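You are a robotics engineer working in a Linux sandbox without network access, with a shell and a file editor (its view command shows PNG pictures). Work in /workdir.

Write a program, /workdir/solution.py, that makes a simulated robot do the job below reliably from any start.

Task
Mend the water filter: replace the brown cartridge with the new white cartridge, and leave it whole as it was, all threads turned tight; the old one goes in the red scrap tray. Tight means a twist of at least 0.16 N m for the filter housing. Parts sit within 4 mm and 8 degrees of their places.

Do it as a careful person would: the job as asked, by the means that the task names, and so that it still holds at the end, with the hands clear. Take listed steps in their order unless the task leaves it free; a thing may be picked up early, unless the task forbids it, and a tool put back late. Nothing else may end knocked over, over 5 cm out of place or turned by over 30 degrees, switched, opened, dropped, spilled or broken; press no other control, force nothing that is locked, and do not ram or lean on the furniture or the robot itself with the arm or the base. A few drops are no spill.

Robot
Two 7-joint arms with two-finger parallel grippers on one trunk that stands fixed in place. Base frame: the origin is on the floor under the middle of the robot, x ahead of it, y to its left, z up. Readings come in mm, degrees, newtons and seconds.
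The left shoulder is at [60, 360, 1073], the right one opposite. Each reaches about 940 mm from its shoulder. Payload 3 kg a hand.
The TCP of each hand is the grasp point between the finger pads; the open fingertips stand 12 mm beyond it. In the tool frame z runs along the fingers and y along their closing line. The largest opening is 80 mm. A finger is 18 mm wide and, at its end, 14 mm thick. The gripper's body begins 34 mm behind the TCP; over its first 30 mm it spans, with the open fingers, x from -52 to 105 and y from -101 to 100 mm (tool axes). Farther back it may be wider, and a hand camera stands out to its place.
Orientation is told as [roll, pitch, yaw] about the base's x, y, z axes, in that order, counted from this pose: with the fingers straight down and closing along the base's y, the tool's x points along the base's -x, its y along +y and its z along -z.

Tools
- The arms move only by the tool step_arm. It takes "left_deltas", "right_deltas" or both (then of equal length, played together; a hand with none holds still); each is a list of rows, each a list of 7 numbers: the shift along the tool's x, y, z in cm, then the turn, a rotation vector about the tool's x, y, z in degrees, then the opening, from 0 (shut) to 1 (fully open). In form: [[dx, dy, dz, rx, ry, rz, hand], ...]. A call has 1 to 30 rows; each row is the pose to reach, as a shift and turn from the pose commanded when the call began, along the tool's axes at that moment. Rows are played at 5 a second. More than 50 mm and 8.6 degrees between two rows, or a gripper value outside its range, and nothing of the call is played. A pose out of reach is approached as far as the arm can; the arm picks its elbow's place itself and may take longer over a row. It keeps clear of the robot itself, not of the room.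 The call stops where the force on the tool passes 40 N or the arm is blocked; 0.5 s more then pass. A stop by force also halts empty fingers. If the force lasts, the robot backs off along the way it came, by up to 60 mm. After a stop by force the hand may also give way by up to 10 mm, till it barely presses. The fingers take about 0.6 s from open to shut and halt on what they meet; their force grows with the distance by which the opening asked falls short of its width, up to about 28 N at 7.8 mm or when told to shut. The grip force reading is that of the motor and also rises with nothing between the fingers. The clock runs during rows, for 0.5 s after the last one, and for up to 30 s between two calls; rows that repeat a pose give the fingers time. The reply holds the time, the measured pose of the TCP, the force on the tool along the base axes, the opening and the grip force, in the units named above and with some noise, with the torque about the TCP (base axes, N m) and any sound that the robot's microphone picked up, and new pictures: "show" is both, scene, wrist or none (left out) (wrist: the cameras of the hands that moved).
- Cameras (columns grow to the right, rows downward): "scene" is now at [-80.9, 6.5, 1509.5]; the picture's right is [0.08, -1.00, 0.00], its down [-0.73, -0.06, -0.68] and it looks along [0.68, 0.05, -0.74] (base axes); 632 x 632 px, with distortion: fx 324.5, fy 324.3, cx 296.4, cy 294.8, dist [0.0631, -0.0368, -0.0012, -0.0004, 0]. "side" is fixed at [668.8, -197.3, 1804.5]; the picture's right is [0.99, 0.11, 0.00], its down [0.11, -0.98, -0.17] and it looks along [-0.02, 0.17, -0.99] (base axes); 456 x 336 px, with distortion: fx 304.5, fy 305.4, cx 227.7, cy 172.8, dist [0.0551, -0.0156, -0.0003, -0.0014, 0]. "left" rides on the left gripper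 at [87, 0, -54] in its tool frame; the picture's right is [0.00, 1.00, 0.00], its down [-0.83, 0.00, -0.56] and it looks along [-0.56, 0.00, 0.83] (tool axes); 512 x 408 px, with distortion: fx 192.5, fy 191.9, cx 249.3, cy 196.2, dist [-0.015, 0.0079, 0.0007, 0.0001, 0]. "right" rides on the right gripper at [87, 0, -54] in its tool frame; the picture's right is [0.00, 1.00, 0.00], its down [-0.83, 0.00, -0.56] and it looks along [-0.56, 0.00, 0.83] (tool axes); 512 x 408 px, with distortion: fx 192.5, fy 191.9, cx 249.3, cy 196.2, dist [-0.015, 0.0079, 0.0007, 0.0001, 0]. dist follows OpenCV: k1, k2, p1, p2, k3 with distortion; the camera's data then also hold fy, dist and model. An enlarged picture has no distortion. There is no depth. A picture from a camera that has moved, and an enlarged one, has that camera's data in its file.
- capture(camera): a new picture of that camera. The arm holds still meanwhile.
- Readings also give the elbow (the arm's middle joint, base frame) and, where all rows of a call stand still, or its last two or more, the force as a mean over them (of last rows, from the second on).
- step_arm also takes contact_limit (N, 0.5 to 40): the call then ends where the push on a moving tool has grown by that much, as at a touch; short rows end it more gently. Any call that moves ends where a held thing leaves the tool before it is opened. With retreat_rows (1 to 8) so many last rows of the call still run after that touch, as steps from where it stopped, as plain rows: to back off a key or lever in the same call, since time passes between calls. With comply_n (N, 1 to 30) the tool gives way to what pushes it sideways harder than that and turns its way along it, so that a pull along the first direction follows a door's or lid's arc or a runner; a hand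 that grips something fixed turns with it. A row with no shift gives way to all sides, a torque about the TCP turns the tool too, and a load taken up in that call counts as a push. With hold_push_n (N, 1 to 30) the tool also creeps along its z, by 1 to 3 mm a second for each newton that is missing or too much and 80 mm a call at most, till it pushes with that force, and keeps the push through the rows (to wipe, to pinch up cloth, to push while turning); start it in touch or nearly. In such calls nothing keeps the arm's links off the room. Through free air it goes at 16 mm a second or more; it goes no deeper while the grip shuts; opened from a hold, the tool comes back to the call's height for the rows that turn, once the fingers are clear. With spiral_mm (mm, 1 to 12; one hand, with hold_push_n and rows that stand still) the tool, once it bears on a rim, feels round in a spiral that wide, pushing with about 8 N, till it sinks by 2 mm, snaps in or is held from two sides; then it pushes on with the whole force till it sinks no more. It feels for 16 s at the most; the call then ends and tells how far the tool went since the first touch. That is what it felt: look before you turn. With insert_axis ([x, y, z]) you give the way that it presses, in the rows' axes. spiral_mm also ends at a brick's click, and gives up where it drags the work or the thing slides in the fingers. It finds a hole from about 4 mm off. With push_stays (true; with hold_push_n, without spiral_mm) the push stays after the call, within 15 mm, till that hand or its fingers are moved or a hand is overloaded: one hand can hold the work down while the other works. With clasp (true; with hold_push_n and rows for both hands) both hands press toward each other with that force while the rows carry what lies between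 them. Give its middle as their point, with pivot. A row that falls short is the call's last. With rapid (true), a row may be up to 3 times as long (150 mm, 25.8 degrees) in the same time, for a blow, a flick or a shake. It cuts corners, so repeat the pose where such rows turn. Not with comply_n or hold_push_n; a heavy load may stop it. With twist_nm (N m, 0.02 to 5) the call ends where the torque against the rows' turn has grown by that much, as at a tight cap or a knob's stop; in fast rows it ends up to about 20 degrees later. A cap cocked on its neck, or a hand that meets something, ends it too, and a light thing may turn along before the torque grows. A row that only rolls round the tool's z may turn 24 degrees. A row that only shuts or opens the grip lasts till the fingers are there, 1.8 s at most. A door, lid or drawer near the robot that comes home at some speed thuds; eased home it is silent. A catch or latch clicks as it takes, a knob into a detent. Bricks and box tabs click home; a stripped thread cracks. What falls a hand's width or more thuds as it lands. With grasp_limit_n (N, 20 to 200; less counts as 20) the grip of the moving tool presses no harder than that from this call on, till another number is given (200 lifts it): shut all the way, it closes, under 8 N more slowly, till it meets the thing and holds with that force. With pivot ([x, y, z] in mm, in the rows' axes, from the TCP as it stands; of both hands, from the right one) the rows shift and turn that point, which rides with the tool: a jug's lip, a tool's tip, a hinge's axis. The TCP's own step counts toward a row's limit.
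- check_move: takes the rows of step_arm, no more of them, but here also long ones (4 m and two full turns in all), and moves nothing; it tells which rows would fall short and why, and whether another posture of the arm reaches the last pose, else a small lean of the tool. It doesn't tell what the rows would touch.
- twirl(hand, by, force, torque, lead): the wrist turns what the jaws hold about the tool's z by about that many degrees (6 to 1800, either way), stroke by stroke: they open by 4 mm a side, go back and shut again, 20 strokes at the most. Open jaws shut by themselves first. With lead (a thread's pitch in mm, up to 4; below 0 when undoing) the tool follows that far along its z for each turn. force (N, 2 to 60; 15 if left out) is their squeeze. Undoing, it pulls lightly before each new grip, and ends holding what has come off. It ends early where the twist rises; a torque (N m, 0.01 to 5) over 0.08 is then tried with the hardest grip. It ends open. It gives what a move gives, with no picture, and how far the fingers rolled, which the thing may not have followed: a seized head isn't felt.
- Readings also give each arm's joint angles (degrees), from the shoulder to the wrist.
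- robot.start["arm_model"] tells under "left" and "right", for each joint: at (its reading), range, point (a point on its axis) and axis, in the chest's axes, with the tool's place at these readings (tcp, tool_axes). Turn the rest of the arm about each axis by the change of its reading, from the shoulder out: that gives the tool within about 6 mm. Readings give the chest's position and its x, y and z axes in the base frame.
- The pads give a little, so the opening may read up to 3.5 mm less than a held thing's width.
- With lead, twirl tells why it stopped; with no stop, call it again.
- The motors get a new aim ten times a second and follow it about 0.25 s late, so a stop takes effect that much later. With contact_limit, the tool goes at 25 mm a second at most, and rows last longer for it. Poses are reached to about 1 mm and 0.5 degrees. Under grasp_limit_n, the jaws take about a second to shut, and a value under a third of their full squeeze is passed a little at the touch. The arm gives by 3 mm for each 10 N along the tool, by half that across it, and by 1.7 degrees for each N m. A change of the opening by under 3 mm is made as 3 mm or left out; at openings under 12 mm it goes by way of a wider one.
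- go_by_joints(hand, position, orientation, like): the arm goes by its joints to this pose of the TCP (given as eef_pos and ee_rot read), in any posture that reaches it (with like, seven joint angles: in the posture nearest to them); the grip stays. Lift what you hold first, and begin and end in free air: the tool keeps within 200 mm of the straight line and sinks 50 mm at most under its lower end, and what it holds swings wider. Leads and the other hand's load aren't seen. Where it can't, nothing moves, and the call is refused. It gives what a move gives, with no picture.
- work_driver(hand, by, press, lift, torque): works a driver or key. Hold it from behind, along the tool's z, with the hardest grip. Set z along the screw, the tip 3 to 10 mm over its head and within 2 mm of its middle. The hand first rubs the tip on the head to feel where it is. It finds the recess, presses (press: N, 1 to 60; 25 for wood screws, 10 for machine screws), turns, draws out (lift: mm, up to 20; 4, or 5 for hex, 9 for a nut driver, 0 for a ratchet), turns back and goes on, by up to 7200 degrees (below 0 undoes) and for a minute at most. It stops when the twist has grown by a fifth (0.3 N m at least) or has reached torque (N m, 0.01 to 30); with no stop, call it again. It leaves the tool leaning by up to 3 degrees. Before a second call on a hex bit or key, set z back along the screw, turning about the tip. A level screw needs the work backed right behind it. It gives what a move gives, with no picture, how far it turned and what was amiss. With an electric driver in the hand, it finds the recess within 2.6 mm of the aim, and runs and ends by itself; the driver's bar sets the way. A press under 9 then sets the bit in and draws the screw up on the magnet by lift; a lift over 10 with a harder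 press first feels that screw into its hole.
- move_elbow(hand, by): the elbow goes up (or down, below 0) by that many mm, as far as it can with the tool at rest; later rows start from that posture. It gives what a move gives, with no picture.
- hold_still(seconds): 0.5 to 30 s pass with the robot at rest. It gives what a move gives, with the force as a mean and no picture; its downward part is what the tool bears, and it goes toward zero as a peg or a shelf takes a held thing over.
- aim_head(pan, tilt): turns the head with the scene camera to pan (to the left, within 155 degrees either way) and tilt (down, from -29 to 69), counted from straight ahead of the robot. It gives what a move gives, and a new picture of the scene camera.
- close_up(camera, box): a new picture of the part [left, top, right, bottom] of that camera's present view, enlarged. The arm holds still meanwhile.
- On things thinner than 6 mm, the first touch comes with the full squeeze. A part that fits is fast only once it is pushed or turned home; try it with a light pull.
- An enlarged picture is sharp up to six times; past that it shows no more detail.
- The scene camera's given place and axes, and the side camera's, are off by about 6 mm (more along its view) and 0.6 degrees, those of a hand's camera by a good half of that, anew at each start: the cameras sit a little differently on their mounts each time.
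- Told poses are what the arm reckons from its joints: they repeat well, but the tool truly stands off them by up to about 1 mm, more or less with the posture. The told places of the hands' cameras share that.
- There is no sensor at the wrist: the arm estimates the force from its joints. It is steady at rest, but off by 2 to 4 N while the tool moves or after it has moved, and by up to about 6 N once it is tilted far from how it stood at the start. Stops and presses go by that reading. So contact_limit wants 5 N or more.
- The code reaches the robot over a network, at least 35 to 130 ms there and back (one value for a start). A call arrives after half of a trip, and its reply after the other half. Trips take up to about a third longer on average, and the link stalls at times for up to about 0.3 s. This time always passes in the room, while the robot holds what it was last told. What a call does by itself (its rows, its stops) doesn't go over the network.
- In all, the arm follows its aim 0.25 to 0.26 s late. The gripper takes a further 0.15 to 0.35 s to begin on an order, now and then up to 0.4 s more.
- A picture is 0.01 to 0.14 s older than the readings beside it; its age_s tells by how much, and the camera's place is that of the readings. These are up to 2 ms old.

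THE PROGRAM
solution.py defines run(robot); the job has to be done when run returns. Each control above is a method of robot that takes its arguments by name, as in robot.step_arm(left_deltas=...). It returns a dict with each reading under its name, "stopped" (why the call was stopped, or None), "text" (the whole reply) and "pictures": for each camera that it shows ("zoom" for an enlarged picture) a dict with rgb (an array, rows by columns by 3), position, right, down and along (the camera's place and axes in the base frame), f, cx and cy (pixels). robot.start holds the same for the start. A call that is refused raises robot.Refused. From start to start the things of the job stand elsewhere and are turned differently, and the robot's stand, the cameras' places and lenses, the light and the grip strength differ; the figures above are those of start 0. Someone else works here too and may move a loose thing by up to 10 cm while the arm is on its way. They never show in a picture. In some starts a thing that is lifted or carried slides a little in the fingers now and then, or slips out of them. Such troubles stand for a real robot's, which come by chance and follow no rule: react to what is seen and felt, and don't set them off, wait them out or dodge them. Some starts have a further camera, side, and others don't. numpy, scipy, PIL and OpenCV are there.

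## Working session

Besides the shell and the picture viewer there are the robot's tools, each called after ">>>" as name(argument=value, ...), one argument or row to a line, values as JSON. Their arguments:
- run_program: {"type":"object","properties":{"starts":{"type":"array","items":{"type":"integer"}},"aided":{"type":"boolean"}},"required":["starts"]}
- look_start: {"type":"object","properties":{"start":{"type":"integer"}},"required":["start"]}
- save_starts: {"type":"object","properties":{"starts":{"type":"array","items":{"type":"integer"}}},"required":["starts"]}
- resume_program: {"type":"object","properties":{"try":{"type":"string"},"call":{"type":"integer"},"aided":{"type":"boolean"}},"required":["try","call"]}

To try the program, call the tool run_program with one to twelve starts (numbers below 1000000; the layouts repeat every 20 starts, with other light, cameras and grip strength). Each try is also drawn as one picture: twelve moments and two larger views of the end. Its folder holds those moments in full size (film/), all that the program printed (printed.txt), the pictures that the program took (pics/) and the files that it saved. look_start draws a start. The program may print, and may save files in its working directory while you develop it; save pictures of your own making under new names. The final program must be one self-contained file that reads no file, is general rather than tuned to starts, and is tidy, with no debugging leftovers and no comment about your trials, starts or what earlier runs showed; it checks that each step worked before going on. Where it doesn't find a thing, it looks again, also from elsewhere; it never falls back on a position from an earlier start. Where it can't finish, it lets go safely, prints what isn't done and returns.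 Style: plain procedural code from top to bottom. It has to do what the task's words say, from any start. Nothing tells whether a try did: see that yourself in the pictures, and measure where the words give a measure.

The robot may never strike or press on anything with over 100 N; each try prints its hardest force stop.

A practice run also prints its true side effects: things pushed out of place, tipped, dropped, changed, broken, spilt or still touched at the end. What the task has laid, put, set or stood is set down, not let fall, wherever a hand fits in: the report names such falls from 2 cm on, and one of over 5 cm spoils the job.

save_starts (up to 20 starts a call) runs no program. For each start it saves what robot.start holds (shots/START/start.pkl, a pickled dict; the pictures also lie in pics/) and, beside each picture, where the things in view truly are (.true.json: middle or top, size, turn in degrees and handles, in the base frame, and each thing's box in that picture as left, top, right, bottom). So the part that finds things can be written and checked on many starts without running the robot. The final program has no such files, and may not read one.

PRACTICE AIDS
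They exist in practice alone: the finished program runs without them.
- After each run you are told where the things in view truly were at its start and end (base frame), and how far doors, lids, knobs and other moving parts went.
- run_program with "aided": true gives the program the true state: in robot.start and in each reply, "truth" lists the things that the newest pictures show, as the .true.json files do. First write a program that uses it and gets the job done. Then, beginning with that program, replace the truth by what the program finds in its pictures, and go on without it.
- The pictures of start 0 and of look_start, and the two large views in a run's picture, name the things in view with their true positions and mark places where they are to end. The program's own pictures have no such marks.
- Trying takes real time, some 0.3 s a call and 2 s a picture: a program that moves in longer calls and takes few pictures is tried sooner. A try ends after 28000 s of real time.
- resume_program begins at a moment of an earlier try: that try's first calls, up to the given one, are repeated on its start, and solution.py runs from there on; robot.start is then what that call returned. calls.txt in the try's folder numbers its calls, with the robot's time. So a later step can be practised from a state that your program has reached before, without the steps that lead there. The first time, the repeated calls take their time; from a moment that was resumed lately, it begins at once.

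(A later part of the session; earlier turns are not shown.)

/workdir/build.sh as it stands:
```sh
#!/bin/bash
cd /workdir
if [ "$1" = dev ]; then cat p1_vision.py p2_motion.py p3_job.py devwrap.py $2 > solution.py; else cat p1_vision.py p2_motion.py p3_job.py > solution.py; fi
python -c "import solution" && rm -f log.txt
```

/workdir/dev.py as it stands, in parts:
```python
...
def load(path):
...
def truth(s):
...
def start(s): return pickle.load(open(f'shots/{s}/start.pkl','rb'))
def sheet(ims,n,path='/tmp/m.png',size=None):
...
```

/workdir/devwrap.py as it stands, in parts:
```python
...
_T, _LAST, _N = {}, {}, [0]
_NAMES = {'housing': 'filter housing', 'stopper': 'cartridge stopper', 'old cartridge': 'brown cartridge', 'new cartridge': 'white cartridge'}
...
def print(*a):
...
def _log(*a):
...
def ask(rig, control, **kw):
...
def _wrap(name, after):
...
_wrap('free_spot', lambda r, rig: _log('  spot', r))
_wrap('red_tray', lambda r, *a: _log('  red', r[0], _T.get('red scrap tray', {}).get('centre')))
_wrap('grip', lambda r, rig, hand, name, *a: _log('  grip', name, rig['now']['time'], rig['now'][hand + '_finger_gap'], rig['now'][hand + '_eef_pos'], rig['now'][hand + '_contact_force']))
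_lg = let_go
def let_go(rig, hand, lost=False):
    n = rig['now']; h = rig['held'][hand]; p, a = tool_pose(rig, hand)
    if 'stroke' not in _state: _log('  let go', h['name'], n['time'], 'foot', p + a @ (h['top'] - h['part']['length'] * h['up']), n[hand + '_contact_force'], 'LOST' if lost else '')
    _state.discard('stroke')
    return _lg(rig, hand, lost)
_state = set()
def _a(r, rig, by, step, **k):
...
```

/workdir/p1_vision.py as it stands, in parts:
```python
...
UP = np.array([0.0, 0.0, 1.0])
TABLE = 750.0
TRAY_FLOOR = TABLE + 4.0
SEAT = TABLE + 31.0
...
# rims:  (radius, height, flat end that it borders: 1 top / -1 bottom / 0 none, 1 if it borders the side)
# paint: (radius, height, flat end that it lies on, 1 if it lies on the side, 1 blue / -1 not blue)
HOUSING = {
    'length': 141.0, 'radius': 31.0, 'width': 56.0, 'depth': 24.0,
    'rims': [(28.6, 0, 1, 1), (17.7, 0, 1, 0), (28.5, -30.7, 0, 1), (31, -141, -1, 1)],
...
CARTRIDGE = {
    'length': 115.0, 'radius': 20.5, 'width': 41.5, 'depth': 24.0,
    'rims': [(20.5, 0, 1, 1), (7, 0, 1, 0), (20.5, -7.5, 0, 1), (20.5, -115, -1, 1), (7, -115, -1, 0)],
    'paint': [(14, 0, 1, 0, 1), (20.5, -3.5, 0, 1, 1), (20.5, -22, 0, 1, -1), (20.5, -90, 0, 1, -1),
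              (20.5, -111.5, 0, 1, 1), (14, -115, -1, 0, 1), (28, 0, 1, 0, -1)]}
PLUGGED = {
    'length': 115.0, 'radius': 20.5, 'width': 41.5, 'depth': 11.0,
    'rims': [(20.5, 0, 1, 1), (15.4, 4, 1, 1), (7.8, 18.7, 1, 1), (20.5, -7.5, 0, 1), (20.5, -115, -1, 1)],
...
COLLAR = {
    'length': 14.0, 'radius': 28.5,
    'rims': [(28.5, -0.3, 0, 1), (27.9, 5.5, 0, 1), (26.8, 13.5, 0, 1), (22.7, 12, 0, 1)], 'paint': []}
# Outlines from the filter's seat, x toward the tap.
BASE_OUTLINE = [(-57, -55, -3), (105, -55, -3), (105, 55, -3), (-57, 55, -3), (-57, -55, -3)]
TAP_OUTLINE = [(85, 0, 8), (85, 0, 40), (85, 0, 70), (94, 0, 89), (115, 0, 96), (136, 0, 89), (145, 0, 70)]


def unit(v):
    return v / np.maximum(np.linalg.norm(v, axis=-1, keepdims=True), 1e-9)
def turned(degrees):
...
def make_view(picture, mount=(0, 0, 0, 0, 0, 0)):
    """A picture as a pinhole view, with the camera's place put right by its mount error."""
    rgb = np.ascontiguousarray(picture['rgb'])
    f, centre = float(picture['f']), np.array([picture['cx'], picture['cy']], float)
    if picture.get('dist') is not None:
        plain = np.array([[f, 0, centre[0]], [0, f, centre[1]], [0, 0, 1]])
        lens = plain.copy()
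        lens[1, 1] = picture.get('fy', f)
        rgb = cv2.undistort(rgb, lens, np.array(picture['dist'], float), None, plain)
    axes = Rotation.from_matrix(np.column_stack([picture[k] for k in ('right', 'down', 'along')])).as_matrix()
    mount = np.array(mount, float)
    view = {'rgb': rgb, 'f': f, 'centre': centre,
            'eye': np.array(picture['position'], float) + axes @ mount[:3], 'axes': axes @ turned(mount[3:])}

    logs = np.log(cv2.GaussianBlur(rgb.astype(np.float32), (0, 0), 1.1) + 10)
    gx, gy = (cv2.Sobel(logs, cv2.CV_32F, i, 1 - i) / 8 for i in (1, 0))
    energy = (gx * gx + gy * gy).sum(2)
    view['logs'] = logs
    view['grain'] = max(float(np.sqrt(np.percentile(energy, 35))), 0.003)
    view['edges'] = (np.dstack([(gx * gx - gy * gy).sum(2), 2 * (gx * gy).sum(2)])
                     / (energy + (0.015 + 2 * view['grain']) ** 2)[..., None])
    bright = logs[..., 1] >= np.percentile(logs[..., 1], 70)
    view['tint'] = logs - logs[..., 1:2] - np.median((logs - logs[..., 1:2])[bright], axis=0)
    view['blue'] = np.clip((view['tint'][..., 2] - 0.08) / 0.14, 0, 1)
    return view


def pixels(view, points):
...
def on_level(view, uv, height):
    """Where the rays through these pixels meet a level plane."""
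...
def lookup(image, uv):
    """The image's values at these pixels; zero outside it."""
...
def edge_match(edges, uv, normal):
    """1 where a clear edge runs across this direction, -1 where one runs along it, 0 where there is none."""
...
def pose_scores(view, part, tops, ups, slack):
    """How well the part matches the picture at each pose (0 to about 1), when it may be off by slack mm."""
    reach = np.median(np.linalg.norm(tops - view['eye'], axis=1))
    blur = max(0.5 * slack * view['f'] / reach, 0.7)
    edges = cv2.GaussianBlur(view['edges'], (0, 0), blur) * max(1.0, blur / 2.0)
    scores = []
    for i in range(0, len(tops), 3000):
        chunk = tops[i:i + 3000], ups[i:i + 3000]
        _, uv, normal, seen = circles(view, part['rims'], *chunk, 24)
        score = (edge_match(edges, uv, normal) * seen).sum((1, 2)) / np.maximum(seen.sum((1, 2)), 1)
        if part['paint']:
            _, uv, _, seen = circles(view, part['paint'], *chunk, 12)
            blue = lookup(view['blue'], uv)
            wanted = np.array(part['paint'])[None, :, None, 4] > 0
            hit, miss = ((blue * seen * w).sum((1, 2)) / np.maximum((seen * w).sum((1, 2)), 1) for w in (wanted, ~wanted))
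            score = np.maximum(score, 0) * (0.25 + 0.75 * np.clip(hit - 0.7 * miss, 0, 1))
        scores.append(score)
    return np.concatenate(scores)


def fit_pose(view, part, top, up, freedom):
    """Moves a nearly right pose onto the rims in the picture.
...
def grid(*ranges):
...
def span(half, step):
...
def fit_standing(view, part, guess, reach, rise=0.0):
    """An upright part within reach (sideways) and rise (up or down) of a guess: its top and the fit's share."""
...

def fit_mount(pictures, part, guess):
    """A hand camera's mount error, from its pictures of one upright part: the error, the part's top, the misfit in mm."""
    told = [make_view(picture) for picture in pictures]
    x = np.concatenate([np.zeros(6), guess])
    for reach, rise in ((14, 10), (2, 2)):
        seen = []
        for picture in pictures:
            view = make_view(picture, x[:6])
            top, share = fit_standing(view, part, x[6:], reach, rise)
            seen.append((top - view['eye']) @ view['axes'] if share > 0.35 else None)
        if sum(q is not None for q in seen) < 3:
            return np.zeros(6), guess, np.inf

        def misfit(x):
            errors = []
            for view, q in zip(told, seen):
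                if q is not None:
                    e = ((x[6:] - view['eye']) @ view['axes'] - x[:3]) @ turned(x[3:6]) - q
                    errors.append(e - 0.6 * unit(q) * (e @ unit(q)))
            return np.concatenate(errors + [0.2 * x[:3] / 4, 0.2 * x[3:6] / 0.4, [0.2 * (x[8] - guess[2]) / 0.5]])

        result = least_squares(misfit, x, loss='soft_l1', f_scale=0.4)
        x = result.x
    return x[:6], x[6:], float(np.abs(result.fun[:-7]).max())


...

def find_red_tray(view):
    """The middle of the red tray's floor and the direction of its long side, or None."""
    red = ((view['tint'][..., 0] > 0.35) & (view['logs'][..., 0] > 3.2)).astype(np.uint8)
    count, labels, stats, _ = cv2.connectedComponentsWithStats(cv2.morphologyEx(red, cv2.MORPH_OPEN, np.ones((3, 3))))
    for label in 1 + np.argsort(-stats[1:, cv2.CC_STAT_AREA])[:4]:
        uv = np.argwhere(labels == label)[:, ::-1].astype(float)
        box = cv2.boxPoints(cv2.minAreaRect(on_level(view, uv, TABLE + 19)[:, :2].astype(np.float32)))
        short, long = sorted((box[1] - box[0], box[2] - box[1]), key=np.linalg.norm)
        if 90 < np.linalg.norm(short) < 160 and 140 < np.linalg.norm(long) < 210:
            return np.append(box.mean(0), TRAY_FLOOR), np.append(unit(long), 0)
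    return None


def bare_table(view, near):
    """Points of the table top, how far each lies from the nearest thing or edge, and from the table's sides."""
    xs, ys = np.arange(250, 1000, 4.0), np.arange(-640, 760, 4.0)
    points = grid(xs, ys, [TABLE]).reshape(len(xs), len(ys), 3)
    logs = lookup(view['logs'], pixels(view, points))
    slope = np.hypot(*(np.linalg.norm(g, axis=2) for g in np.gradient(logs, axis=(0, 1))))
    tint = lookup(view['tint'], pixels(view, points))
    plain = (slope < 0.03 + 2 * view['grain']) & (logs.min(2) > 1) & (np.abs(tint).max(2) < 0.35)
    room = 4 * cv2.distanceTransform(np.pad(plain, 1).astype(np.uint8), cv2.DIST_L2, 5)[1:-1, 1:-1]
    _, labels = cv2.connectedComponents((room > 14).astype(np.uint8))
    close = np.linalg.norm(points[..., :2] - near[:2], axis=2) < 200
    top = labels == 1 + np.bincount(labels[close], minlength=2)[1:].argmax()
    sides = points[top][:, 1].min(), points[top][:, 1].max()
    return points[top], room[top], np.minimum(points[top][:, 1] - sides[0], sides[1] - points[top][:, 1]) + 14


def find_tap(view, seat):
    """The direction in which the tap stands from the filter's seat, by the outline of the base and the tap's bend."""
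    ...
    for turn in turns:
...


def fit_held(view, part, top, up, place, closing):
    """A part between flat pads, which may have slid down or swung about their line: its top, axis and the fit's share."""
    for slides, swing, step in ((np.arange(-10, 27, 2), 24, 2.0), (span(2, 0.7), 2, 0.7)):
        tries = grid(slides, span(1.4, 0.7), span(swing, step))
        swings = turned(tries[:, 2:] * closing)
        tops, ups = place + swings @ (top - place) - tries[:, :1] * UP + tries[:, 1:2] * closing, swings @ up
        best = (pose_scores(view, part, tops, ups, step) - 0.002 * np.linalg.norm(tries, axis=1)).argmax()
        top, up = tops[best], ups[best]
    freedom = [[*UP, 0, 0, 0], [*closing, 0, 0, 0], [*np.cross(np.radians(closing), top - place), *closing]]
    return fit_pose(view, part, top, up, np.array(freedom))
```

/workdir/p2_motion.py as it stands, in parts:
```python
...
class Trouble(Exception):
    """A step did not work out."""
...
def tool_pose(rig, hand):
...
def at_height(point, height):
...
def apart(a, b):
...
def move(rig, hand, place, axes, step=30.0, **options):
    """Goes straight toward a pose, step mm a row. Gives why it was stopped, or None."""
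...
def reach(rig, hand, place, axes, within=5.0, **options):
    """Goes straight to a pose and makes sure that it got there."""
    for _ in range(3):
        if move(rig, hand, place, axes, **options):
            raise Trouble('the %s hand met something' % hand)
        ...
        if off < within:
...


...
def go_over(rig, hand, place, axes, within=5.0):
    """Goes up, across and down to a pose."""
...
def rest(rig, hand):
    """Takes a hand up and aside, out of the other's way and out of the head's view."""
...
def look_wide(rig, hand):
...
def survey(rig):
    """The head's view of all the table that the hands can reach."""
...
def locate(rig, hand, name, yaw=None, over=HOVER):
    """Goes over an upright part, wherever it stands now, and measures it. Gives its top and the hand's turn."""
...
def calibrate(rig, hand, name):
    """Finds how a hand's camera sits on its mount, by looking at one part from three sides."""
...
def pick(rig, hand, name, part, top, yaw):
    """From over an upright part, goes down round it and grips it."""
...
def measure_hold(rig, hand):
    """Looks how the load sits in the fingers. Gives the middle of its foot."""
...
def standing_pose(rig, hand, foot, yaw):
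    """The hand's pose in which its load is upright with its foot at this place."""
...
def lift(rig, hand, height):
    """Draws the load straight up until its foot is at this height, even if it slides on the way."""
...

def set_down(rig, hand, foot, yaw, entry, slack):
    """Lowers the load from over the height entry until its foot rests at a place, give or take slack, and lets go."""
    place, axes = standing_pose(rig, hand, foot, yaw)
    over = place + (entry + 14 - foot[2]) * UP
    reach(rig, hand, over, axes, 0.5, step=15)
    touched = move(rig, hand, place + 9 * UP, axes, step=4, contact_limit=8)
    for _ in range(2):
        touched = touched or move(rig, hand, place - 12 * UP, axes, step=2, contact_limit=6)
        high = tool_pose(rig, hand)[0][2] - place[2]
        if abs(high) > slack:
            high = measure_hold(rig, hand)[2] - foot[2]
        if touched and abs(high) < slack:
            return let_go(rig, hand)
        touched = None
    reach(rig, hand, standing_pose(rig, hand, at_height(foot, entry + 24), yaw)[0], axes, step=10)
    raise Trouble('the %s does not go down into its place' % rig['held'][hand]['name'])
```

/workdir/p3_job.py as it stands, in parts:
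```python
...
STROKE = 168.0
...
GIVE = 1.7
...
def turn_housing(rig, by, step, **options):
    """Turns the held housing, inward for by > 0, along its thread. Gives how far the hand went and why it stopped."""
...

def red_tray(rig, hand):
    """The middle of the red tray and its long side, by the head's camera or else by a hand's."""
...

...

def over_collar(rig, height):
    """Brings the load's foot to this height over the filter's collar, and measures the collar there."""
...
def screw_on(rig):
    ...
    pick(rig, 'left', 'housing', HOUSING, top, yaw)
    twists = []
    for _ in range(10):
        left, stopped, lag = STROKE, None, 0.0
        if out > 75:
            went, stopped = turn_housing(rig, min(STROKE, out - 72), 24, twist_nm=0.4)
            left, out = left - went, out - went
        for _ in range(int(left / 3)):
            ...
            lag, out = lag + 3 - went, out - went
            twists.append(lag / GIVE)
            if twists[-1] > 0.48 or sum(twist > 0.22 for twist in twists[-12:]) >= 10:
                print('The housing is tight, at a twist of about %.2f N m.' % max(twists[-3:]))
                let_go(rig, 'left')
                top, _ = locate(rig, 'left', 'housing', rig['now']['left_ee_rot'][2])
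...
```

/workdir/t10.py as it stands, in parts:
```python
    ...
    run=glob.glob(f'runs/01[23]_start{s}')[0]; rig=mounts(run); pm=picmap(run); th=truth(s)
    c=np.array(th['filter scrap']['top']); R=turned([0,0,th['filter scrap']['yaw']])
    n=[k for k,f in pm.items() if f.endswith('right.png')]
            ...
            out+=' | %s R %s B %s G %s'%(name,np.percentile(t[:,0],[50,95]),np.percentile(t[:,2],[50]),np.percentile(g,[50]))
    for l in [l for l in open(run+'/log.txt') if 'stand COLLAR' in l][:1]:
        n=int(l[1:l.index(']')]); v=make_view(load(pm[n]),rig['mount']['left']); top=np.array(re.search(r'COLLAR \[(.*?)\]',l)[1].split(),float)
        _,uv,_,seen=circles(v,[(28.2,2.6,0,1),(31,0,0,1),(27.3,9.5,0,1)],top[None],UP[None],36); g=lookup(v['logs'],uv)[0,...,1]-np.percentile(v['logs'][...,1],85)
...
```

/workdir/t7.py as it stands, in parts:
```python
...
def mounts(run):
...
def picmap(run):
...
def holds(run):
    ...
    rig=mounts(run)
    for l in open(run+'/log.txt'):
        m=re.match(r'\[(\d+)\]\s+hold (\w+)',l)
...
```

```bash
cd /workdir && python - <<'EOF'
import re
p=open('p1_vision.py').read()
p=p.replace("""# paint: (radius, height, flat end that it lies on, 1 if it lies on the side, 1 blue / -1 not blue)""",
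"""# paint: (radius, height, flat end that it lies on, 1 if it lies on the side, 1 has the part's colour / -1 has not)""")
p=p.replace("'width': 56.0, 'depth': 24.0,","'width': 56.0, 'depth': 24.0, 'colour': 'blue',")
p=p.replace("'width': 41.5, 'depth': 24.0,","'width': 41.5, 'depth': 24.0, 'colour': 'blue',")
p=p.replace("'width': 41.5, 'depth': 11.0,","'width': 41.5, 'depth': 11.0, 'colour': 'blue',")
p=p.replace("""    'length': 14.0, 'radius': 28.5,
    'rims': [(28.5, -0.3, 0, 1), (27.9, 5.5, 0, 1), (26.8, 13.5, 0, 1), (22.7, 12, 0, 1)], 'paint': []}""",
"""    'length': 14.0, 'radius': 28.5, 'colour': 'dark',
    'rims': [(28.5, -0.3, 0, 1), (27.9, 5.5, 0, 1), (26.8, 13.5, 0, 1), (22.7, 12, 0, 1)],
    'paint': [(28.2, 2.6, 0, 1, 1), (32, 0, 0, 1, -1), (27.3, 9.5, 0, 1, -1)]}""")
p=p.replace("""    view['blue'] = np.clip((view['tint'][..., 2] - 0.08) / 0.14, 0, 1)
""","""    view['blue'] = np.clip((view['tint'][..., 2] - 0.08) / 0.14, 0, 1)
    view['shade'] = np.percentile(logs[..., 1], 85) - logs[..., 1]
    view['dark'] = np.clip(view['shade'] - 0.8, 0, 1)
""")
p=p.replace("""            blue = lookup(view['blue'], uv)
""","""            colour = lookup(view[part['colour']], uv)
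""").replace("hit, miss = ((blue * seen * w)","hit, miss = ((colour * seen * w)")
p=p.replace("""red = ((view['tint'][..., 0] > 0.35) & (view['logs'][..., 0] > 3.2)).astype(np.uint8)""",
"""red = ((view['tint'].sum(2) > 0.42) & (view['tint'][..., 0] > 0.35) & (view['logs'][..., 0] > 3.2)).astype(np.uint8)""")
open('p1_vision.py','w').write(p)
EOF
cat > t11.py <<'EOF'
from t7 import *
# collar with dark cue
for run in sorted(glob.glob('runs/01[23]_*')):
    rig=mounts(run); pm=picmap(run)
    for l in [l for l in open(run+'/log.txt') if 'stand COLLAR' in l]:
        n=int(l[1:l.index(']')]); v=make_view(load(pm[n]),rig['mount']['left']); top=np.array(re.search(r'COLLAR \[(.*?)\]',l)[1].split(),float)
        err=np.array(re.search(r'err \[(.*?)\]',l)[1].split(),float)
        out=[]
        for d in ((0,0),(5,3),(-4,-6)):
            t,sh=fit_standing(v,COLLAR,top+(*d,0),10); out.append('%s %.2f %.2f'%((t-top)[:2],sh,pose_scores(v,COLLAR,t[None],UP[None],1)[0]))
        print(run[-8:],n,err,out)
# red tray
for s in range(20):
    th=truth(s); c=np.array(th['filter scrap']['top']); st=start(s)
    print(s,[ (k,None if r is None else (r[0]-c)[:2]) for k in ('scene','right') for r in [find_red_tray(make_view(st['pictures'][k]))]])
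for run in sorted(glob.glob('runs/01[123]_*')):
    s=int(run.split('start')[1])%20; c=np.array(truth(s)['filter scrap']['top']); out=[]
    for f in [run+'/pics/002_zoom.png']+sorted(glob.glob(run+'/pics/*right.png'))[1:]:
        m=mounts(run)['mount']['right' if 'right' in f else 'scene'] if '011' not in run else np.zeros(6)
        r=find_red_tray(make_view(load(f),m)); out.append(None if r is None else (r[0]-c)[:2])
    print(run,out)
EOF
python t11.py
```

```text
2_start0 153 [ 3.4 -0.9] ['[-0.04  0.05] 0.96 0.79', '[-0.04  0.05] 0.96 0.79', '[-0.04  0.05] 0.96 0.79']
2_start0 175 [-0.1 -0.3] ['[ 0.04 -0.12] 0.85 0.79', '[ 0.04 -0.12] 0.84 0.80', '[ 0.04 -0.12] 0.85 0.79']
_start10 156 [0.3 0.3] ['[ 0.02 -0.03] 0.82 0.73', '[ 0.02 -0.03] 0.83 0.73', '[ 0.02 -0.03] 0.82 0.73']
_start10 179 [-1.2  0.7] ['[ 0.71 -1.05] 0.66 0.75', '[ 0.71 -1.05] 0.69 0.75', '[ 0.71 -1.05] 0.66 0.75']
_start10 190 [-2.  -0.4] ['[ 2.1  -0.21] 0.69 0.75', '[ 2.11 -0.18] 0.68 0.75', '[ 2.1  -0.21] 0.69 0.75']
_start11 155 [0.4 0.2] ['[-0.02  0.02] 0.95 0.79', '[-0.01  0.02] 0.95 0.79', '[-0.02  0.02] 0.95 0.79']
_start11 178 [-1.2 -0. ] ['[ 0.61 -0.98] 0.85 0.76', '[ 0.62 -1.02] 0.80 0.76', '[ 0.61 -0.98] 0.85 0.76']
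3_start4 156 [-0.4  0.4] ['[0.01 0.05] 0.87 0.76', '[0.01 0.04] 0.90 0.76', '[0.01 0.05] 0.87 0.76']
3_start4 179 [ 0.4 -0.1] ['[ 0.05 -0.06] 0.90 0.79', '[ 0.03 -0.04] 0.87 0.79', '[ 0.05 -0.06] 0.90 0.79']
3_start7 154 [ 1.9 -1.8] ['[0.03 0.03] 0.95 0.78', '[0.03 0.03] 0.94 0.78', '[0.03 0.03] 0.95 0.78']
3_start7 175 [ 1.1 -0.7] ['[-0.02  0.  ] 0.80 0.77', '[-0.01  0.  ] 0.81 0.77', '[-0.02  0.  ] 0.80 0.77']
0 [('scene', array([10.67,  4.06])), ('right', array([ 5.7 , -5.17]))]
1 [('scene', array([7.43, 1.91])), ('right', array([ 4.59, -3.21]))]
2 [('scene', array([-17.64,  -3.14])), ('right', array([-5.93, -1.07]))]
3 [('scene', array([ 9.15, -9.87])), ('right', array([ 1.79, -3.36]))]
4 [('scene', array([17.84, -6.77])), ('right', array([ 0.48, -4.01]))]
5 [('scene', array([ 8.71, -3.05])), ('right', array([ 0.11, -4.29]))]
6 [('scene', array([ 2.83, -2.12])), ('right', array([6.43, 1.05]))]
7 [('scene', array([-7.17,  0.79])), ('right', array([-9.6 , -4.98]))]
8 [('scene', array([ 9.5 , 11.79])), ('right', array([-2.91, -5.97]))]
9 [('scene', array([  1.82, -16.85])), ('right', array([ -3.12, -10.15]))]
10 [('scene', array([  8.62, -11.71])), ('right', array([-3.68,  4.68]))]
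11 [('scene', array([8.37, 2.79])), ('right', array([-2.78, -9.08]))]
12 [('scene', array([ 5.84, -2.79])), ('right', array([ 0.92, -4.48]))]
13 [('scene', array([16.41,  9.19])), ('right', array([ 2.65, -6.03]))]
14 [('scene', array([2.51, 3.13])), ('right', array([-2.99, -1.13]))]
15 [('scene', array([-5.33,  1.97])), ('right', array([ 5.  , -3.67]))]
16 [('scene', array([10.97, -8.32])), ('right', array([5.05, 0.36]))]
17 [('scene', array([4.14, 7.21])), ('right', array([ 7.09, -1.91]))]
18 [('scene', array([16.84, -8.59])), ('right', array([-1.12, -2.32]))]
19 [('scene', array([2.34, 2.77])), ('right', array([ 3.54, -1.16]))]
runs/011_start20 [array([-10.57,   2.02])]
runs/011_start21 [array([-12.32,  -8.29])]
runs/011_start22 [array([-19.17,   6.21])]
runs/011_start23 [array([16.5 , -2.41])]
runs/011_start24 [array([12.21, -6.03])]
runs/011_start25 [array([-1.24, -1.8 ])]
runs/011_start26 [array([  5.67, -18.48])]
runs/011_start27 [array([11.65,  8.83])]
runs/011_start28 [array([-4.96, -8.54])]
runs/011_start29 [array([-18.36,  17.66])]
runs/012_start0 [array([-2.77, -2.05])]
runs/013_start1 [array([0.15, 1.22]), None, None, array([ 4.27, -0.25])]
runs/013_start10 [array([-2.14, -5.26]), array([ 5.15, -0.59]), array([6.36, 2.21]), array([6.45, 1.92])]
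runs/013_start11 [array([-0.29,  0.72]), None, array([ 3.87, -1.1 ])]
runs/013_start4 [array([ 2.81, -3.01]), array([ 3.48, -5.4 ]), array([5.14, 0.3 ])]
runs/013_start7 [array([ 3.04, -0.51]), array([ 1.01, -5.39]), array([3.89, 0.56])]
runs/013_start8 [array([ 2.07, -0.91]), None, array([ 5.5 , -3.54]), array([ 5.34, -1.73]), array([ 5.45, -1.97])]
```

```bash
cd /workdir && python - <<'EOF'
p=open('p1_vision.py').read()
a=p.index("def find_red_tray"); b=p.index("def bare_table")
p=p[:a]+'''def match_outline(view, lines, origin, tries, slack):
    """The best of these level shifts and turns (x, y, yaw) for a thing with straight edges: its origin and x axis."""
    starts, steps = np.vstack([line[:-1] for line in lines]), np.vstack([np.diff(line, axis=0) for line in lines])
    outline = starts + np.linspace(0.1, 0.9, 12)[:, None, None] * steps
    edges = cv2.GaussianBlur(view['edges'], (0, 0), slack * view['f'] / np.linalg.norm(origin - view['eye']))
    origins, turns = origin + tries * (1, 1, 0), turned(tries * (0, 0, 1))
    uv, ahead = (pixels(view, origins[:, None, None] + np.einsum('nij,abj->nabi', turns, points))
                 for points in (outline, outline + unit(steps)))
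    best = edge_match(edges, uv, unit(ahead - uv)[..., ::-1] * (1, -1)).mean((1, 2)).argmax()
    return origins[best], turns[best][:, 0]


def find_tap(view, seat):
    """The direction in which the tap stands from the filter's seat."""
    return match_outline(view, [BASE_OUTLINE, TAP_OUTLINE], seat, grid([0], [0], np.arange(0, 360, 2)), 3)[1]


def find_red_tray(view):
    """The middle of the red tray's floor and the direction of its long side, or None."""
    red = ((view['tint'].sum(2) > 0.42) & (view['tint'][..., 0] > 0.35) & (view['logs'][..., 0] > 3.2)).astype(np.uint8)
    _, labels, stats, _ = cv2.connectedComponentsWithStats(cv2.morphologyEx(red, cv2.MORPH_OPEN, np.ones((3, 3))))
    for label in 1 + np.argsort(-stats[1:, cv2.CC_STAT_AREA])[:4]:
        uv = np.argwhere(labels == label)[:, ::-1].astype(float)
        box = cv2.boxPoints(cv2.minAreaRect(on_level(view, uv, TABLE + 19)[:, :2].astype(np.float32)))
        short, long = sorted((box[1] - box[0], box[2] - box[1]), key=np.linalg.norm)
        if 90 < np.linalg.norm(short) < 160 and 140 < np.linalg.norm(long) < 210:
            tries = grid(span(9, 1), span(9, 1), np.degrees(np.arctan2(long[1], long[0])) + span(4, 1))
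            return match_outline(view, [TRAY_OUTLINE], np.append(box.mean(0), TRAY_FLOOR), tries, 1.5)
    return None


'''+p[b:]
a=p.rindex("def find_tap"); b=p.index("def fit_held")
p=p[:a]+p[b:]
p=p.replace("""(136, 0, 89), (145, 0, 70)]
""","""(136, 0, 89), (145, 0, 70)]
# The red tray's rim from the middle of its floor.
TRAY_OUTLINE = [(-78.5, -53.5, 31), (78.5, -53.5, 31), (78.5, 53.5, 31), (-78.5, 53.5, 31), (-78.5, -53.5, 31)]
""")
open('p1_vision.py','w').write(p)
EOF
python t11.py | tail -9; cat t6.py | head -20; python t6.py | tail -12
```

```text
runs/011_start28 [array([-7.96, -4.54])]
runs/011_start29 [array([-20.36,  21.66])]
runs/012_start0 [array([-6.77,  0.95])]
runs/013_start1 [array([-2.85,  4.22]), None, None, array([-1.73,  0.75])]
runs/013_start10 [array([-5.14, -0.26]), array([-2.85,  7.41]), array([0.36, 1.21]), array([0.45, 0.92])]
runs/013_start11 [array([-3.29,  4.72]), None, array([-4.13, -2.1 ])]
runs/013_start4 [array([-1.19,  0.99]), array([-3.52,  2.6 ]), array([ 0.14, -0.7 ])]
runs/013_start7 [array([0.04, 3.49]), array([1.01, 3.61]), array([-3.11, -0.44])]
runs/013_start8 [array([-0.93,  3.09]), None, array([ 0.5 , -1.54]), array([-1.66, -1.73]), array([-1.55, -1.97])]
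from t1 import *
cases=[(s-20,load(glob.glob(f'runs/011_start{s}/pics/*zoom.png')[0])) for s in range(20,30)]+[(s,start(s)['pictures']['scene']) for s in range(10,20)]
for s,p in cases:
    th=truth(s); v=make_view(p); c=np.array(th['filter housing']['centre'][:2])
    top,sc=search_standing(v,HOUSING,np.r_[c,922],(40,40)); top,sh=fit_standing(v,HOUSING,top,4)
    _,sc=find_tap(v,np.r_[top[:2],781]); y=sc.argmax()*2; d=np.abs((np.arange(180)*2-y+180)%360-180)
    print(s,y-360-th['water filter base']['yaw'],'%.2f %.2f'%(sc.max(),sc[d>20].max()),end=' | ')Traceback (most recent call last):
  File "/workdir/t6.py", line 6, in <module>
    _,sc=find_tap(v,np.r_[top[:2],781]); y=sc.argmax()*2; d=np.abs((np.arange(180)*2-y+180)%360-180)
    ^^^^
ValueError: too many values to unpack (expected 2)
```

```bash
cd /workdir && cat > t12.py <<'EOF'
from t7 import *
import p1_vision as V
def rect(a,b,z): return [(-a,-b,z),(a,-b,z),(a,b,z),(-a,b,z),(-a,-b,z)]
ims=[]
for run in sorted(glob.glob('runs/013_*')):
    s=int(run.split('start')[1])%20; t=truth(s)['filter scrap']; c=np.array(t['top'])
    f=sorted(glob.glob(run+'/pics/*right.png'))[-1]; v=make_view(load(f),mounts(run)['mount']['right'])
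    out=[]
    for lines,sl in (([rect(80,55,31)],1.5),([rect(80,55,31),rect(77,52,31)],1.0),([rect(80,55,31),rect(77,52,31),rect(77,52,0)],1.0),([rect(78.5,53.5,31)],3)):
        o,x=match_outline(v,lines,np.r_[c[:2]+(4,1),754],grid(span(9,1),span(9,1),t['yaw']+span(4,1)),sl); out.append((o-c)[:2])
    print(run,out,t['yaw'],t['size'])
    im=cv2.resize(v['rgb'],None,fx=1.2,fy=1.2)
    for L in (rect(80,55,31),):
        P=np.r_[c[:2],754]+np.array(L)@turned([0,0,t['yaw']]).T; cv2.polylines(im,[np.int32((pixels(v,P)+.5)*1.2*8-4)],False,(255,255,0),1,cv2.LINE_AA,3)
    ims.append(im)
sheet(ims,3)
EOF
python t12.py
```

```text
runs/013_start1 [array([-1.,  0.]), array([-1.,  0.]), array([-5.,  1.]), array([-2.,  0.])] -106.0 [154.0, 104.0]
runs/013_start10 [array([2., 2.]), array([2., 2.]), array([1., 2.]), array([1., 2.])] -90.0 [154.0, 104.0]
runs/013_start11 [array([-2., -1.]), array([-2., -1.]), array([-2., -1.]), array([-3., -1.])] -79.0 [154.0, 104.0]
runs/013_start4 [array([ 0., -1.]), array([ 0., -1.]), array([ 0., -1.]), array([-1., -1.])] -82.0 [154.0, 104.0]
runs/013_start7 [array([-2.,  0.]), array([-2.,  0.]), array([-2.,  0.]), array([-3.,  0.])] -76.0 [154.0, 104.0]
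runs/013_start8 [array([ 0., -2.]), array([ 0., -2.]), array([ 0., -2.]), array([ 0., -2.])] -85.0 [154.0, 104.0]
```

View /tmp/m.png

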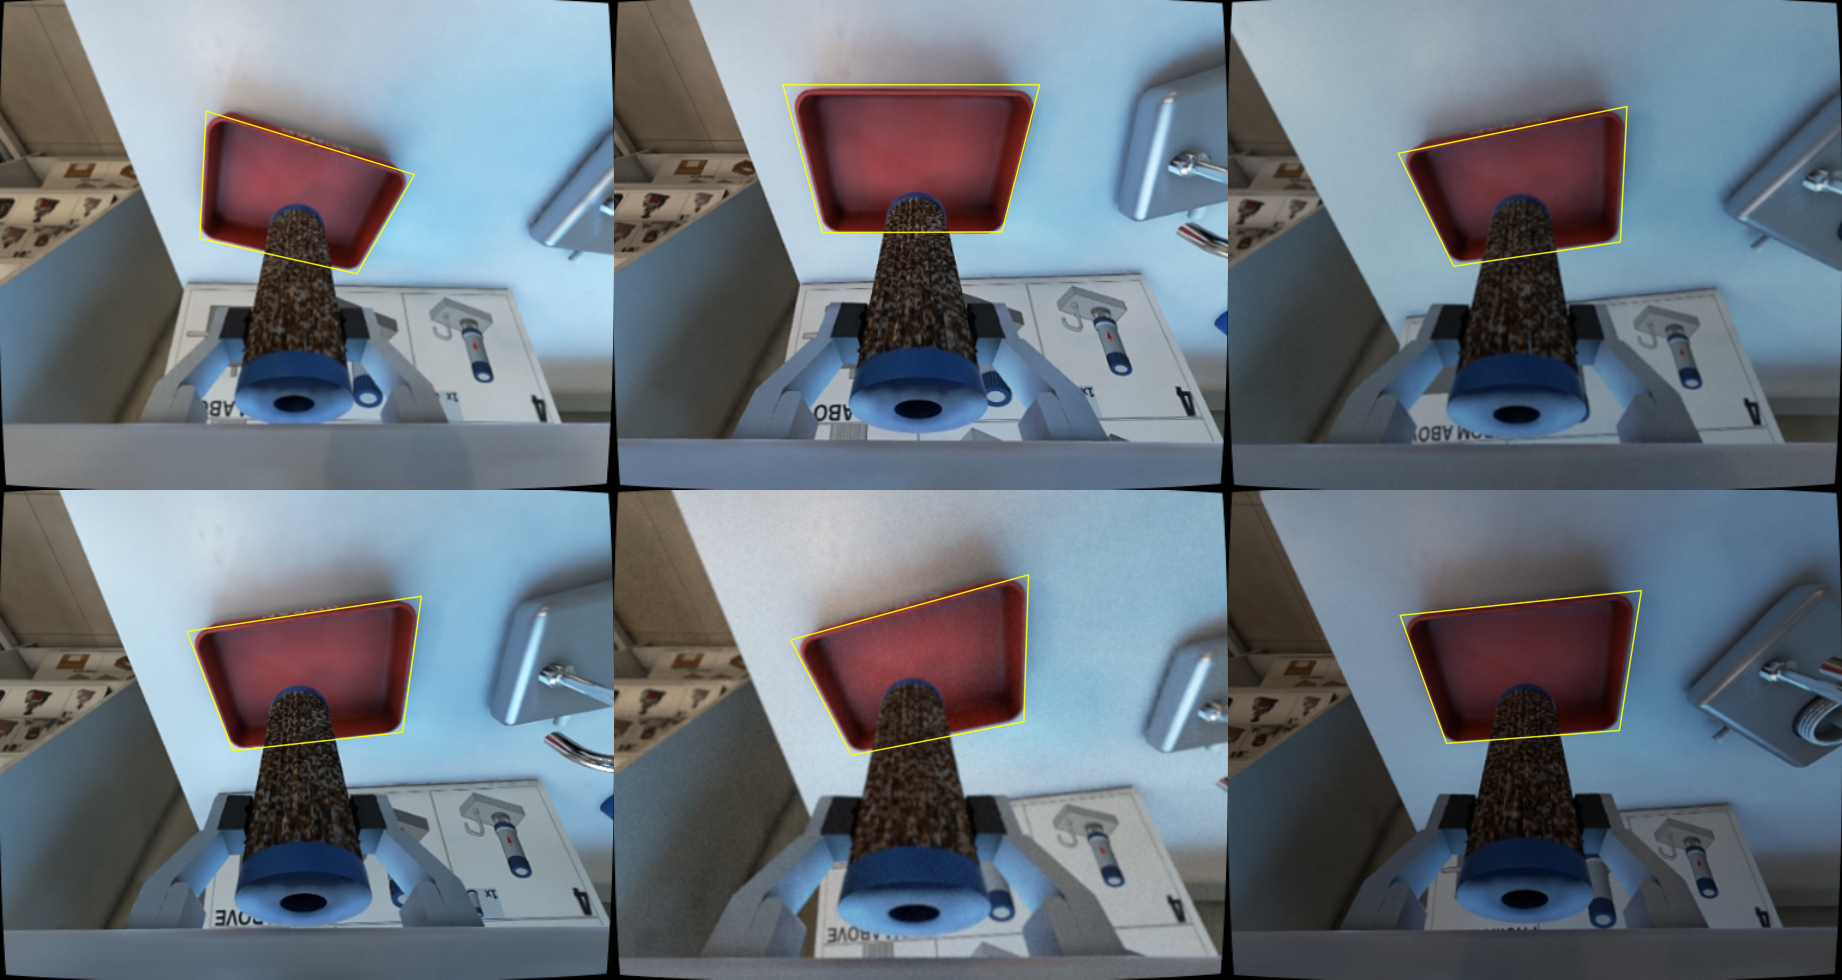

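```bash
cd /workdir && python - <<'EOF'
p=open('p1_vision.py').read()
p=p.replace("[(-78.5, -53.5, 31), (78.5, -53.5, 31), (78.5, 53.5, 31), (-78.5, 53.5, 31), (-78.5, -53.5, 31)]","[(-80, -55, 31), (80, -55, 31), (80, 55, 31), (-80, 55, 31), (-80, -55, 31)]")
a=p.index("def fit_held")
p=p[:a]+'''def fit_held(view, part, top, up, place, closing):
    """A part between flat pads, which may have slid down or swung about their line: its top, axis and the fit's share."""
    fits = []
    for may_swing in (0, 1):
        near_top, near_up = top, up
        for slides, swing, step in ((np.arange(-10, 27, 2), 24, 2.0), (span(2, 0.7), 2, 0.7)):
            tries = grid(slides, span(1.4, 0.7), span(may_swing * swing, step))
            swings = turned(tries[:, 2:] * closing)
            tops = place + swings @ (near_top - place) - tries[:, :1] * UP + tries[:, 1:2] * closing
            best = (pose_scores(view, part, tops, swings @ near_up, step) - 0.002 * np.linalg.norm(tries, axis=1)).argmax()
            near_top, near_up = tops[best], swings[best] @ near_up
        freedom = [[*UP, 0, 0, 0], [*closing, 0, 0, 0], [*np.cross(np.radians(closing), near_top - place), *closing]]
        fits.append(fit_pose(view, part, near_top, near_up, np.array(freedom)))
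    return fits[1] if fits[1][2] > fits[0][2] + 0.08 else fits[0]
'''
open('p1_vision.py','w').write(p)
EOF
for r in runs/013_start{1,4,7,10,11}; do python t7.py $r | tr '\n' ';' | sed -E 's/ +/ /g'; echo; done
```

```text
67 HOUSING [ -0.34 0.58 -23.91] [-0.82 0.25] 0.60;73 HOUSING [ -0.06 0.57 -24.29] [-0.13 0.1 ] 0.63;91 STOPPER [-0. 0.61 -0.7 ] [-0.1 0.07] 0.88;95 STOPPER [ 0. 0.65 -0.74] [0.02 0. ] 0.96;126 CARTRIDGE [ -0.09 -0.44 -23.88] [-0.22 -0.22] 0.81;134 CARTRIDGE [ -0.08 -0.32 -23.87] [-0.2 -0.42] 0.80;
74 HOUSING [ 0.14 -0.15 -23.37] [0.35 0.09] 0.79;80 HOUSING [ -0.08 -0.3 -23.18] [-0.2 0.02] 0.70;97 STOPPER [ 0. -0.04 -1.04] [0.2 0.27] 0.81;101 STOPPER [ 0. -0.11 -1.03] [ 0.11 -0.09] 0.83;130 CARTRIDGE [ 0.09 0.99 -24.17] [ 0.22 -0.16] 0.85;135 CARTRIDGE [ 0.1 0.99 -24.17] [0.24 0.1 ] 0.83;154 PLUGGED [ 0.02 -0.09 -10. ] [0.12 0.14] 0.55;157 PLUGGED [-0.11 0.1 -9.87] [-0.61 -0.18] 0.68;176 HOUSING [ -0.14 -0.22 -23.94] [-0.33 -0. ] 0.88;180 HOUSING [ -0.2 -0.13 -23.76] [-0.49 -0.05] 0.80;
68 HOUSING [ 0.07 -0.95 -23.21] [ 0.18 -0.21] 0.82;74 HOUSING [ 0.04 -1.1 -23.14] [0.09 0.14] 0.80;94 STOPPER [-0. -0.88 -0.37] [-0.23 -0.08] 0.99;98 STOPPER [-0. -0.9 -0.34] [-0.93 -0.1 ] 0.95;128 CARTRIDGE [ -0.04 0.44 -22.24] [-0.1 0.28] 0.75;134 CARTRIDGE [ -0.13 0.37 -22.18] [-0.34 0.37] 0.76;152 PLUGGED [ 0.05 -1.29 -9.87] [0.3 0.06] 0.69;155 PLUGGED [ 0.09 -1.43 -9.88] [ 0.51 -0.04] 0.72;172 HOUSING [ -0.07 -1.13 -23.99] [-0.17 -0.1 ] 0.84;176 HOUSING [ -0.22 -0.93 -23.82] [-0.52 -0.07] 0.83;
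69 HOUSING [ 0.28 -0.61 -23.21] [0.7 0.33] 0.72;75 HOUSING [ 0.35 -0.52 -23.32] [ 0.87 -0.02] 0.77;92 STOPPER [-0. -0.17 -0.18] [-0.23 0.3 ] 0.76;96 STOPPER [-0. -0.21 -0.19] [-0.25 0.02] 0.78;124 CARTRIDGE [ -0.18 -0.19 -22.98] [-0.46 0.04] 0.79;132 CARTRIDGE [ -0.21 -0.2 -22.94] [-0.53 -0.2 ] 0.80;154 PLUGGED [ 0.05 -0.21 -9.13] [ 0.31 -0. ] 0.80;157 PLUGGED [ 0.06 -0.12 -9.14] [ 0.36 -0.03] 0.86;176 HOUSING [ -0.09 -0.26 -23.82] [-0.21 -0.02] 0.77;180 HOUSING [ -0.09 -0.47 -23.78] [-0.22 0.03] 0.78;185 HOUSING [ -0.25 -0.4 -23.63] [-0.61 0.01] 0.75;187 HOUSING [ -0.25 -0.43 -23.64] [-0.59 0.06] 0.74;191 HOUSING [ -0.14 -0.53 -23.75] [-0.34 0.04] 0.71;196 HOUSING [ -0.25 -0.4 -23.68] [-0.59 0.01] 0.72;198 HOUSING [ -0.25 -0.41 -23.68] [-0.59 0. ] 0.73;
73 HOUSING [ -0.15 -0.42 -23.97] [-0.35 0.13] 0.82;79 HOUSING [ -0.21 -0.59 -23.9 ] [-0.5 0.22] 0.81;98 STOPPER [-0.01 -0.34 -0.92] [-0.46 0.48] 0.76;102 STOPPER [-0.01 -0.32 -0.89] [-0.5 0.03] 0.81;128 CARTRIDGE [ -0.03 0.58 -23.37] [-0.07 0.17] 0.84;134 CARTRIDGE [ -0.06 0.64 -23.31] [-0.15 -0.12] 0.82;153 PLUGGED [ 0.05 -0.58 -9.74] [0.27 0.05] 0.80;156 PLUGGED [ 0.08 -0.63 -9.83] [0.47 0.26] 0.81;175 HOUSING [ -0.11 -0.5 -23.76] [-0.27 0.02] 0.87;179 HOUSING [ -0.23 -0.39 -23.53] [-0.56 0.05] 0.79;Traceback (most recent call last):
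  File "/workdir/t7.py", line 27, in <module>
    sheet(ims,3)
    ~~~~~^^^^^^^
  File "/workdir/dev.py", line 18, in sheet
    h=max(i.shape[0] for i in ims); w=max(i.shape[1] for i in ims)
ValueError: max() iterable argument is empty
Traceback (most recent call last):
  File "/workdir/t7.py", line 27, in <module>
    sheet(ims,3)
    ~~~~~^^^^^^^
  File "/workdir/dev.py", line 18, in sheet
    h=max(i.shape[0] for i in ims); w=max(i.shape[1] for i in ims)
ValueError: max() iterable argument is empty
Traceback (most recent call last):
  File "/workdir/t7.py", line 27, in <module>
    sheet(ims,3)
    ~~~~~^^^^^^^
  File "/workdir/dev.py", line 18, in sheet
    h=max(i.shape[0] for i in ims); w=max(i.shape[1] for i in ims)
ValueError: max() iterable argument is empty
Traceback (most recent call last):
  File "/workdir/t7.py", line 27, in <module>
    sheet(ims,3)
    ~~~~~^^^^^^^
  File "/workdir/dev.py", line 18, in sheet
    h=max(i.shape[0] for i in ims); w=max(i.shape[1] for i in ims)
ValueError: max() iterable argument is empty
Traceback (most recent call last):
  File "/workdir/t7.py", line 27, in <module>
    sheet(ims,3)
    ~~~~~^^^^^^^
  File "/workdir/dev.py", line 18, in sheet
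    h=max(i.shape[0] for i in ims); w=max(i.shape[1] for i in ims)
ValueError: max() iterable argument is empty
```

```bash
cd /workdir && python - <<'EOF'
p=open('p2_motion.py').read()
a=p.index("def set_down")
p=p[:a]+'''def set_down(rig, hand, foot, yaw, entry, slack):
    """Lowers the load from over the height entry until its foot rests at a place, give or take slack, and lets go.

    Where it comes to rest too high, as on a rim, it is raised a little and tried a little to each side.
    """
    height = entry + 14
    for aside in ((0, 0), (0, 0), (1.8, 0), (-1.8, 0), (0, 1.8), (0, -1.8)):
        place, axes = standing_pose(rig, hand, foot + (*aside, 0), yaw)
        reach(rig, hand, place + (height - foot[2]) * UP, axes, 0.5, step=15)
        touched = height > foot[2] + 12 and move(rig, hand, place + 9 * UP, axes, step=4, contact_limit=8)
        touched = touched or move(rig, hand, place - 12 * UP, axes, step=2, contact_limit=6)
        high = tool_pose(rig, hand)[0][2] - place[2]
        if abs(high) > slack:
            high = measure_hold(rig, hand)[2] - foot[2]
        if touched and abs(high) < slack:
            return let_go(rig, hand)
        height = foot[2] + high + 4
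    reach(rig, hand, standing_pose(rig, hand, at_height(foot, entry + 24), yaw)[0], axes, step=10)
    raise Trouble('the %s does not go down into its place' % rig['held'][hand]['name'])
'''
open('p2_motion.py','w').write(p)

p=open('p3_job.py').read()
a=p.index("def red_tray"); b=p.index("def over_collar")
p=p[:a]+'''def over_red_tray(rig, hand):
    """Brings the load over the red tray, wherever that stands now. Gives the middle of the tray's floor."""
    found = find_red_tray(look_wide(rig, hand))
    for _ in range(4):
        if found is None:
            rest(rig, hand)
            found = find_red_tray(survey(rig)) or find_red_tray(look_wide(rig, hand))
        if found is None:
            break
        guess = found[0]
        go_over(rig, hand, *standing_pose(rig, hand, guess + 60 * UP, 0))
        found = find_red_tray(look_wide(rig, hand))
        if found and apart(found[0], guess) < 12:
            return found[0]
    raise Trouble('the red tray is not to be seen')


def scrap_old(rig):
    """Stands the old cartridge in the red tray."""
    if not rig['held']['right']:
        rest(rig, 'left')
        if 'right' not in rig['calibrated']:
            calibrate(rig, 'right', 'old cartridge')
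        top, yaw = locate(rig, 'right', 'old cartridge')
        pick(rig, 'right', 'old cartridge', CARTRIDGE, top, yaw)
        lift(rig, 'right', SEAT + 120)
    middle = over_red_tray(rig, 'right')
    measure_hold(rig, 'right')
    set_down(rig, 'right', middle, 0, TRAY_FLOOR + 30, 3)
    locate(rig, 'right', 'old cartridge', 0)
    rest(rig, 'right')


'''+p[b:]
p=p.replace("""    twists = []
    for _ in range(10):
        left, stopped, lag = STROKE, None, 0.0
        if out > 75:
            went, stopped = turn_housing(rig, min(STROKE, out - 72), 24, twist_nm=0.4)
""","""    gauge = []
    for _ in range(10):
        left, lag = STROKE, 0.0
        if out > 75:
            went, _ = turn_housing(rig, min(STROKE, out - 72), 24, twist_nm=0.4)
""")
p=p.replace("""            twists.append(lag / GIVE)
            if twists[-1] > 0.48 or sum(twist > 0.22 for twist in twists[-12:]) >= 10:
                print('The housing is tight, at a twist of about %.2f N m.' % max(twists[-3:]))
""","""            gauge.append((lag / GIVE + rig['now']['left_torque'][2]) / 2)
            twists = np.array(gauge) - np.clip(np.median(gauge[:8]), -0.1, 0.15)
            if twists[-1] > 0.42 or twists[-5:-1].sum() > 4 * 0.27 or twists[-9:].sum() > 9 * 0.2:
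                print('The housing is tight, at a twist of about %.2f N m.' % twists[-2:].mean())
""")
p=p.replace("""        for _ in range(2):
            try:""","""        for _ in range(3):
            try:""")
open('p3_job.py','w').write(p)

p=open('devwrap.py').read()
p=p.replace("_wrap('red_tray', lambda r, *a: _log('  red', r[0], _T.get('red scrap tray', {}).get('centre')))","_wrap('over_red_tray', lambda r, *a: _log('  red', r, _T.get('red scrap tray', {}).get('centre')))")
p=p.replace("""    return _lg(rig, hand, lost)
""","""    r = _lg(rig, hand, lost)
    if lost:
        ask(rig, 'hold_still', seconds=1.5); q = ask(rig, 'capture', camera=hand); q2 = ask(rig, 'capture', camera='scene')
        _log('  LOST state', [(t['name'][:9], t['centre'], t['tilt']) for n, t in _T.items() if n in _NAMES.values()])
    return r
""")
open('devwrap.py','w').write(p)
EOF
./build.sh dev
```

```text
(no output)
```

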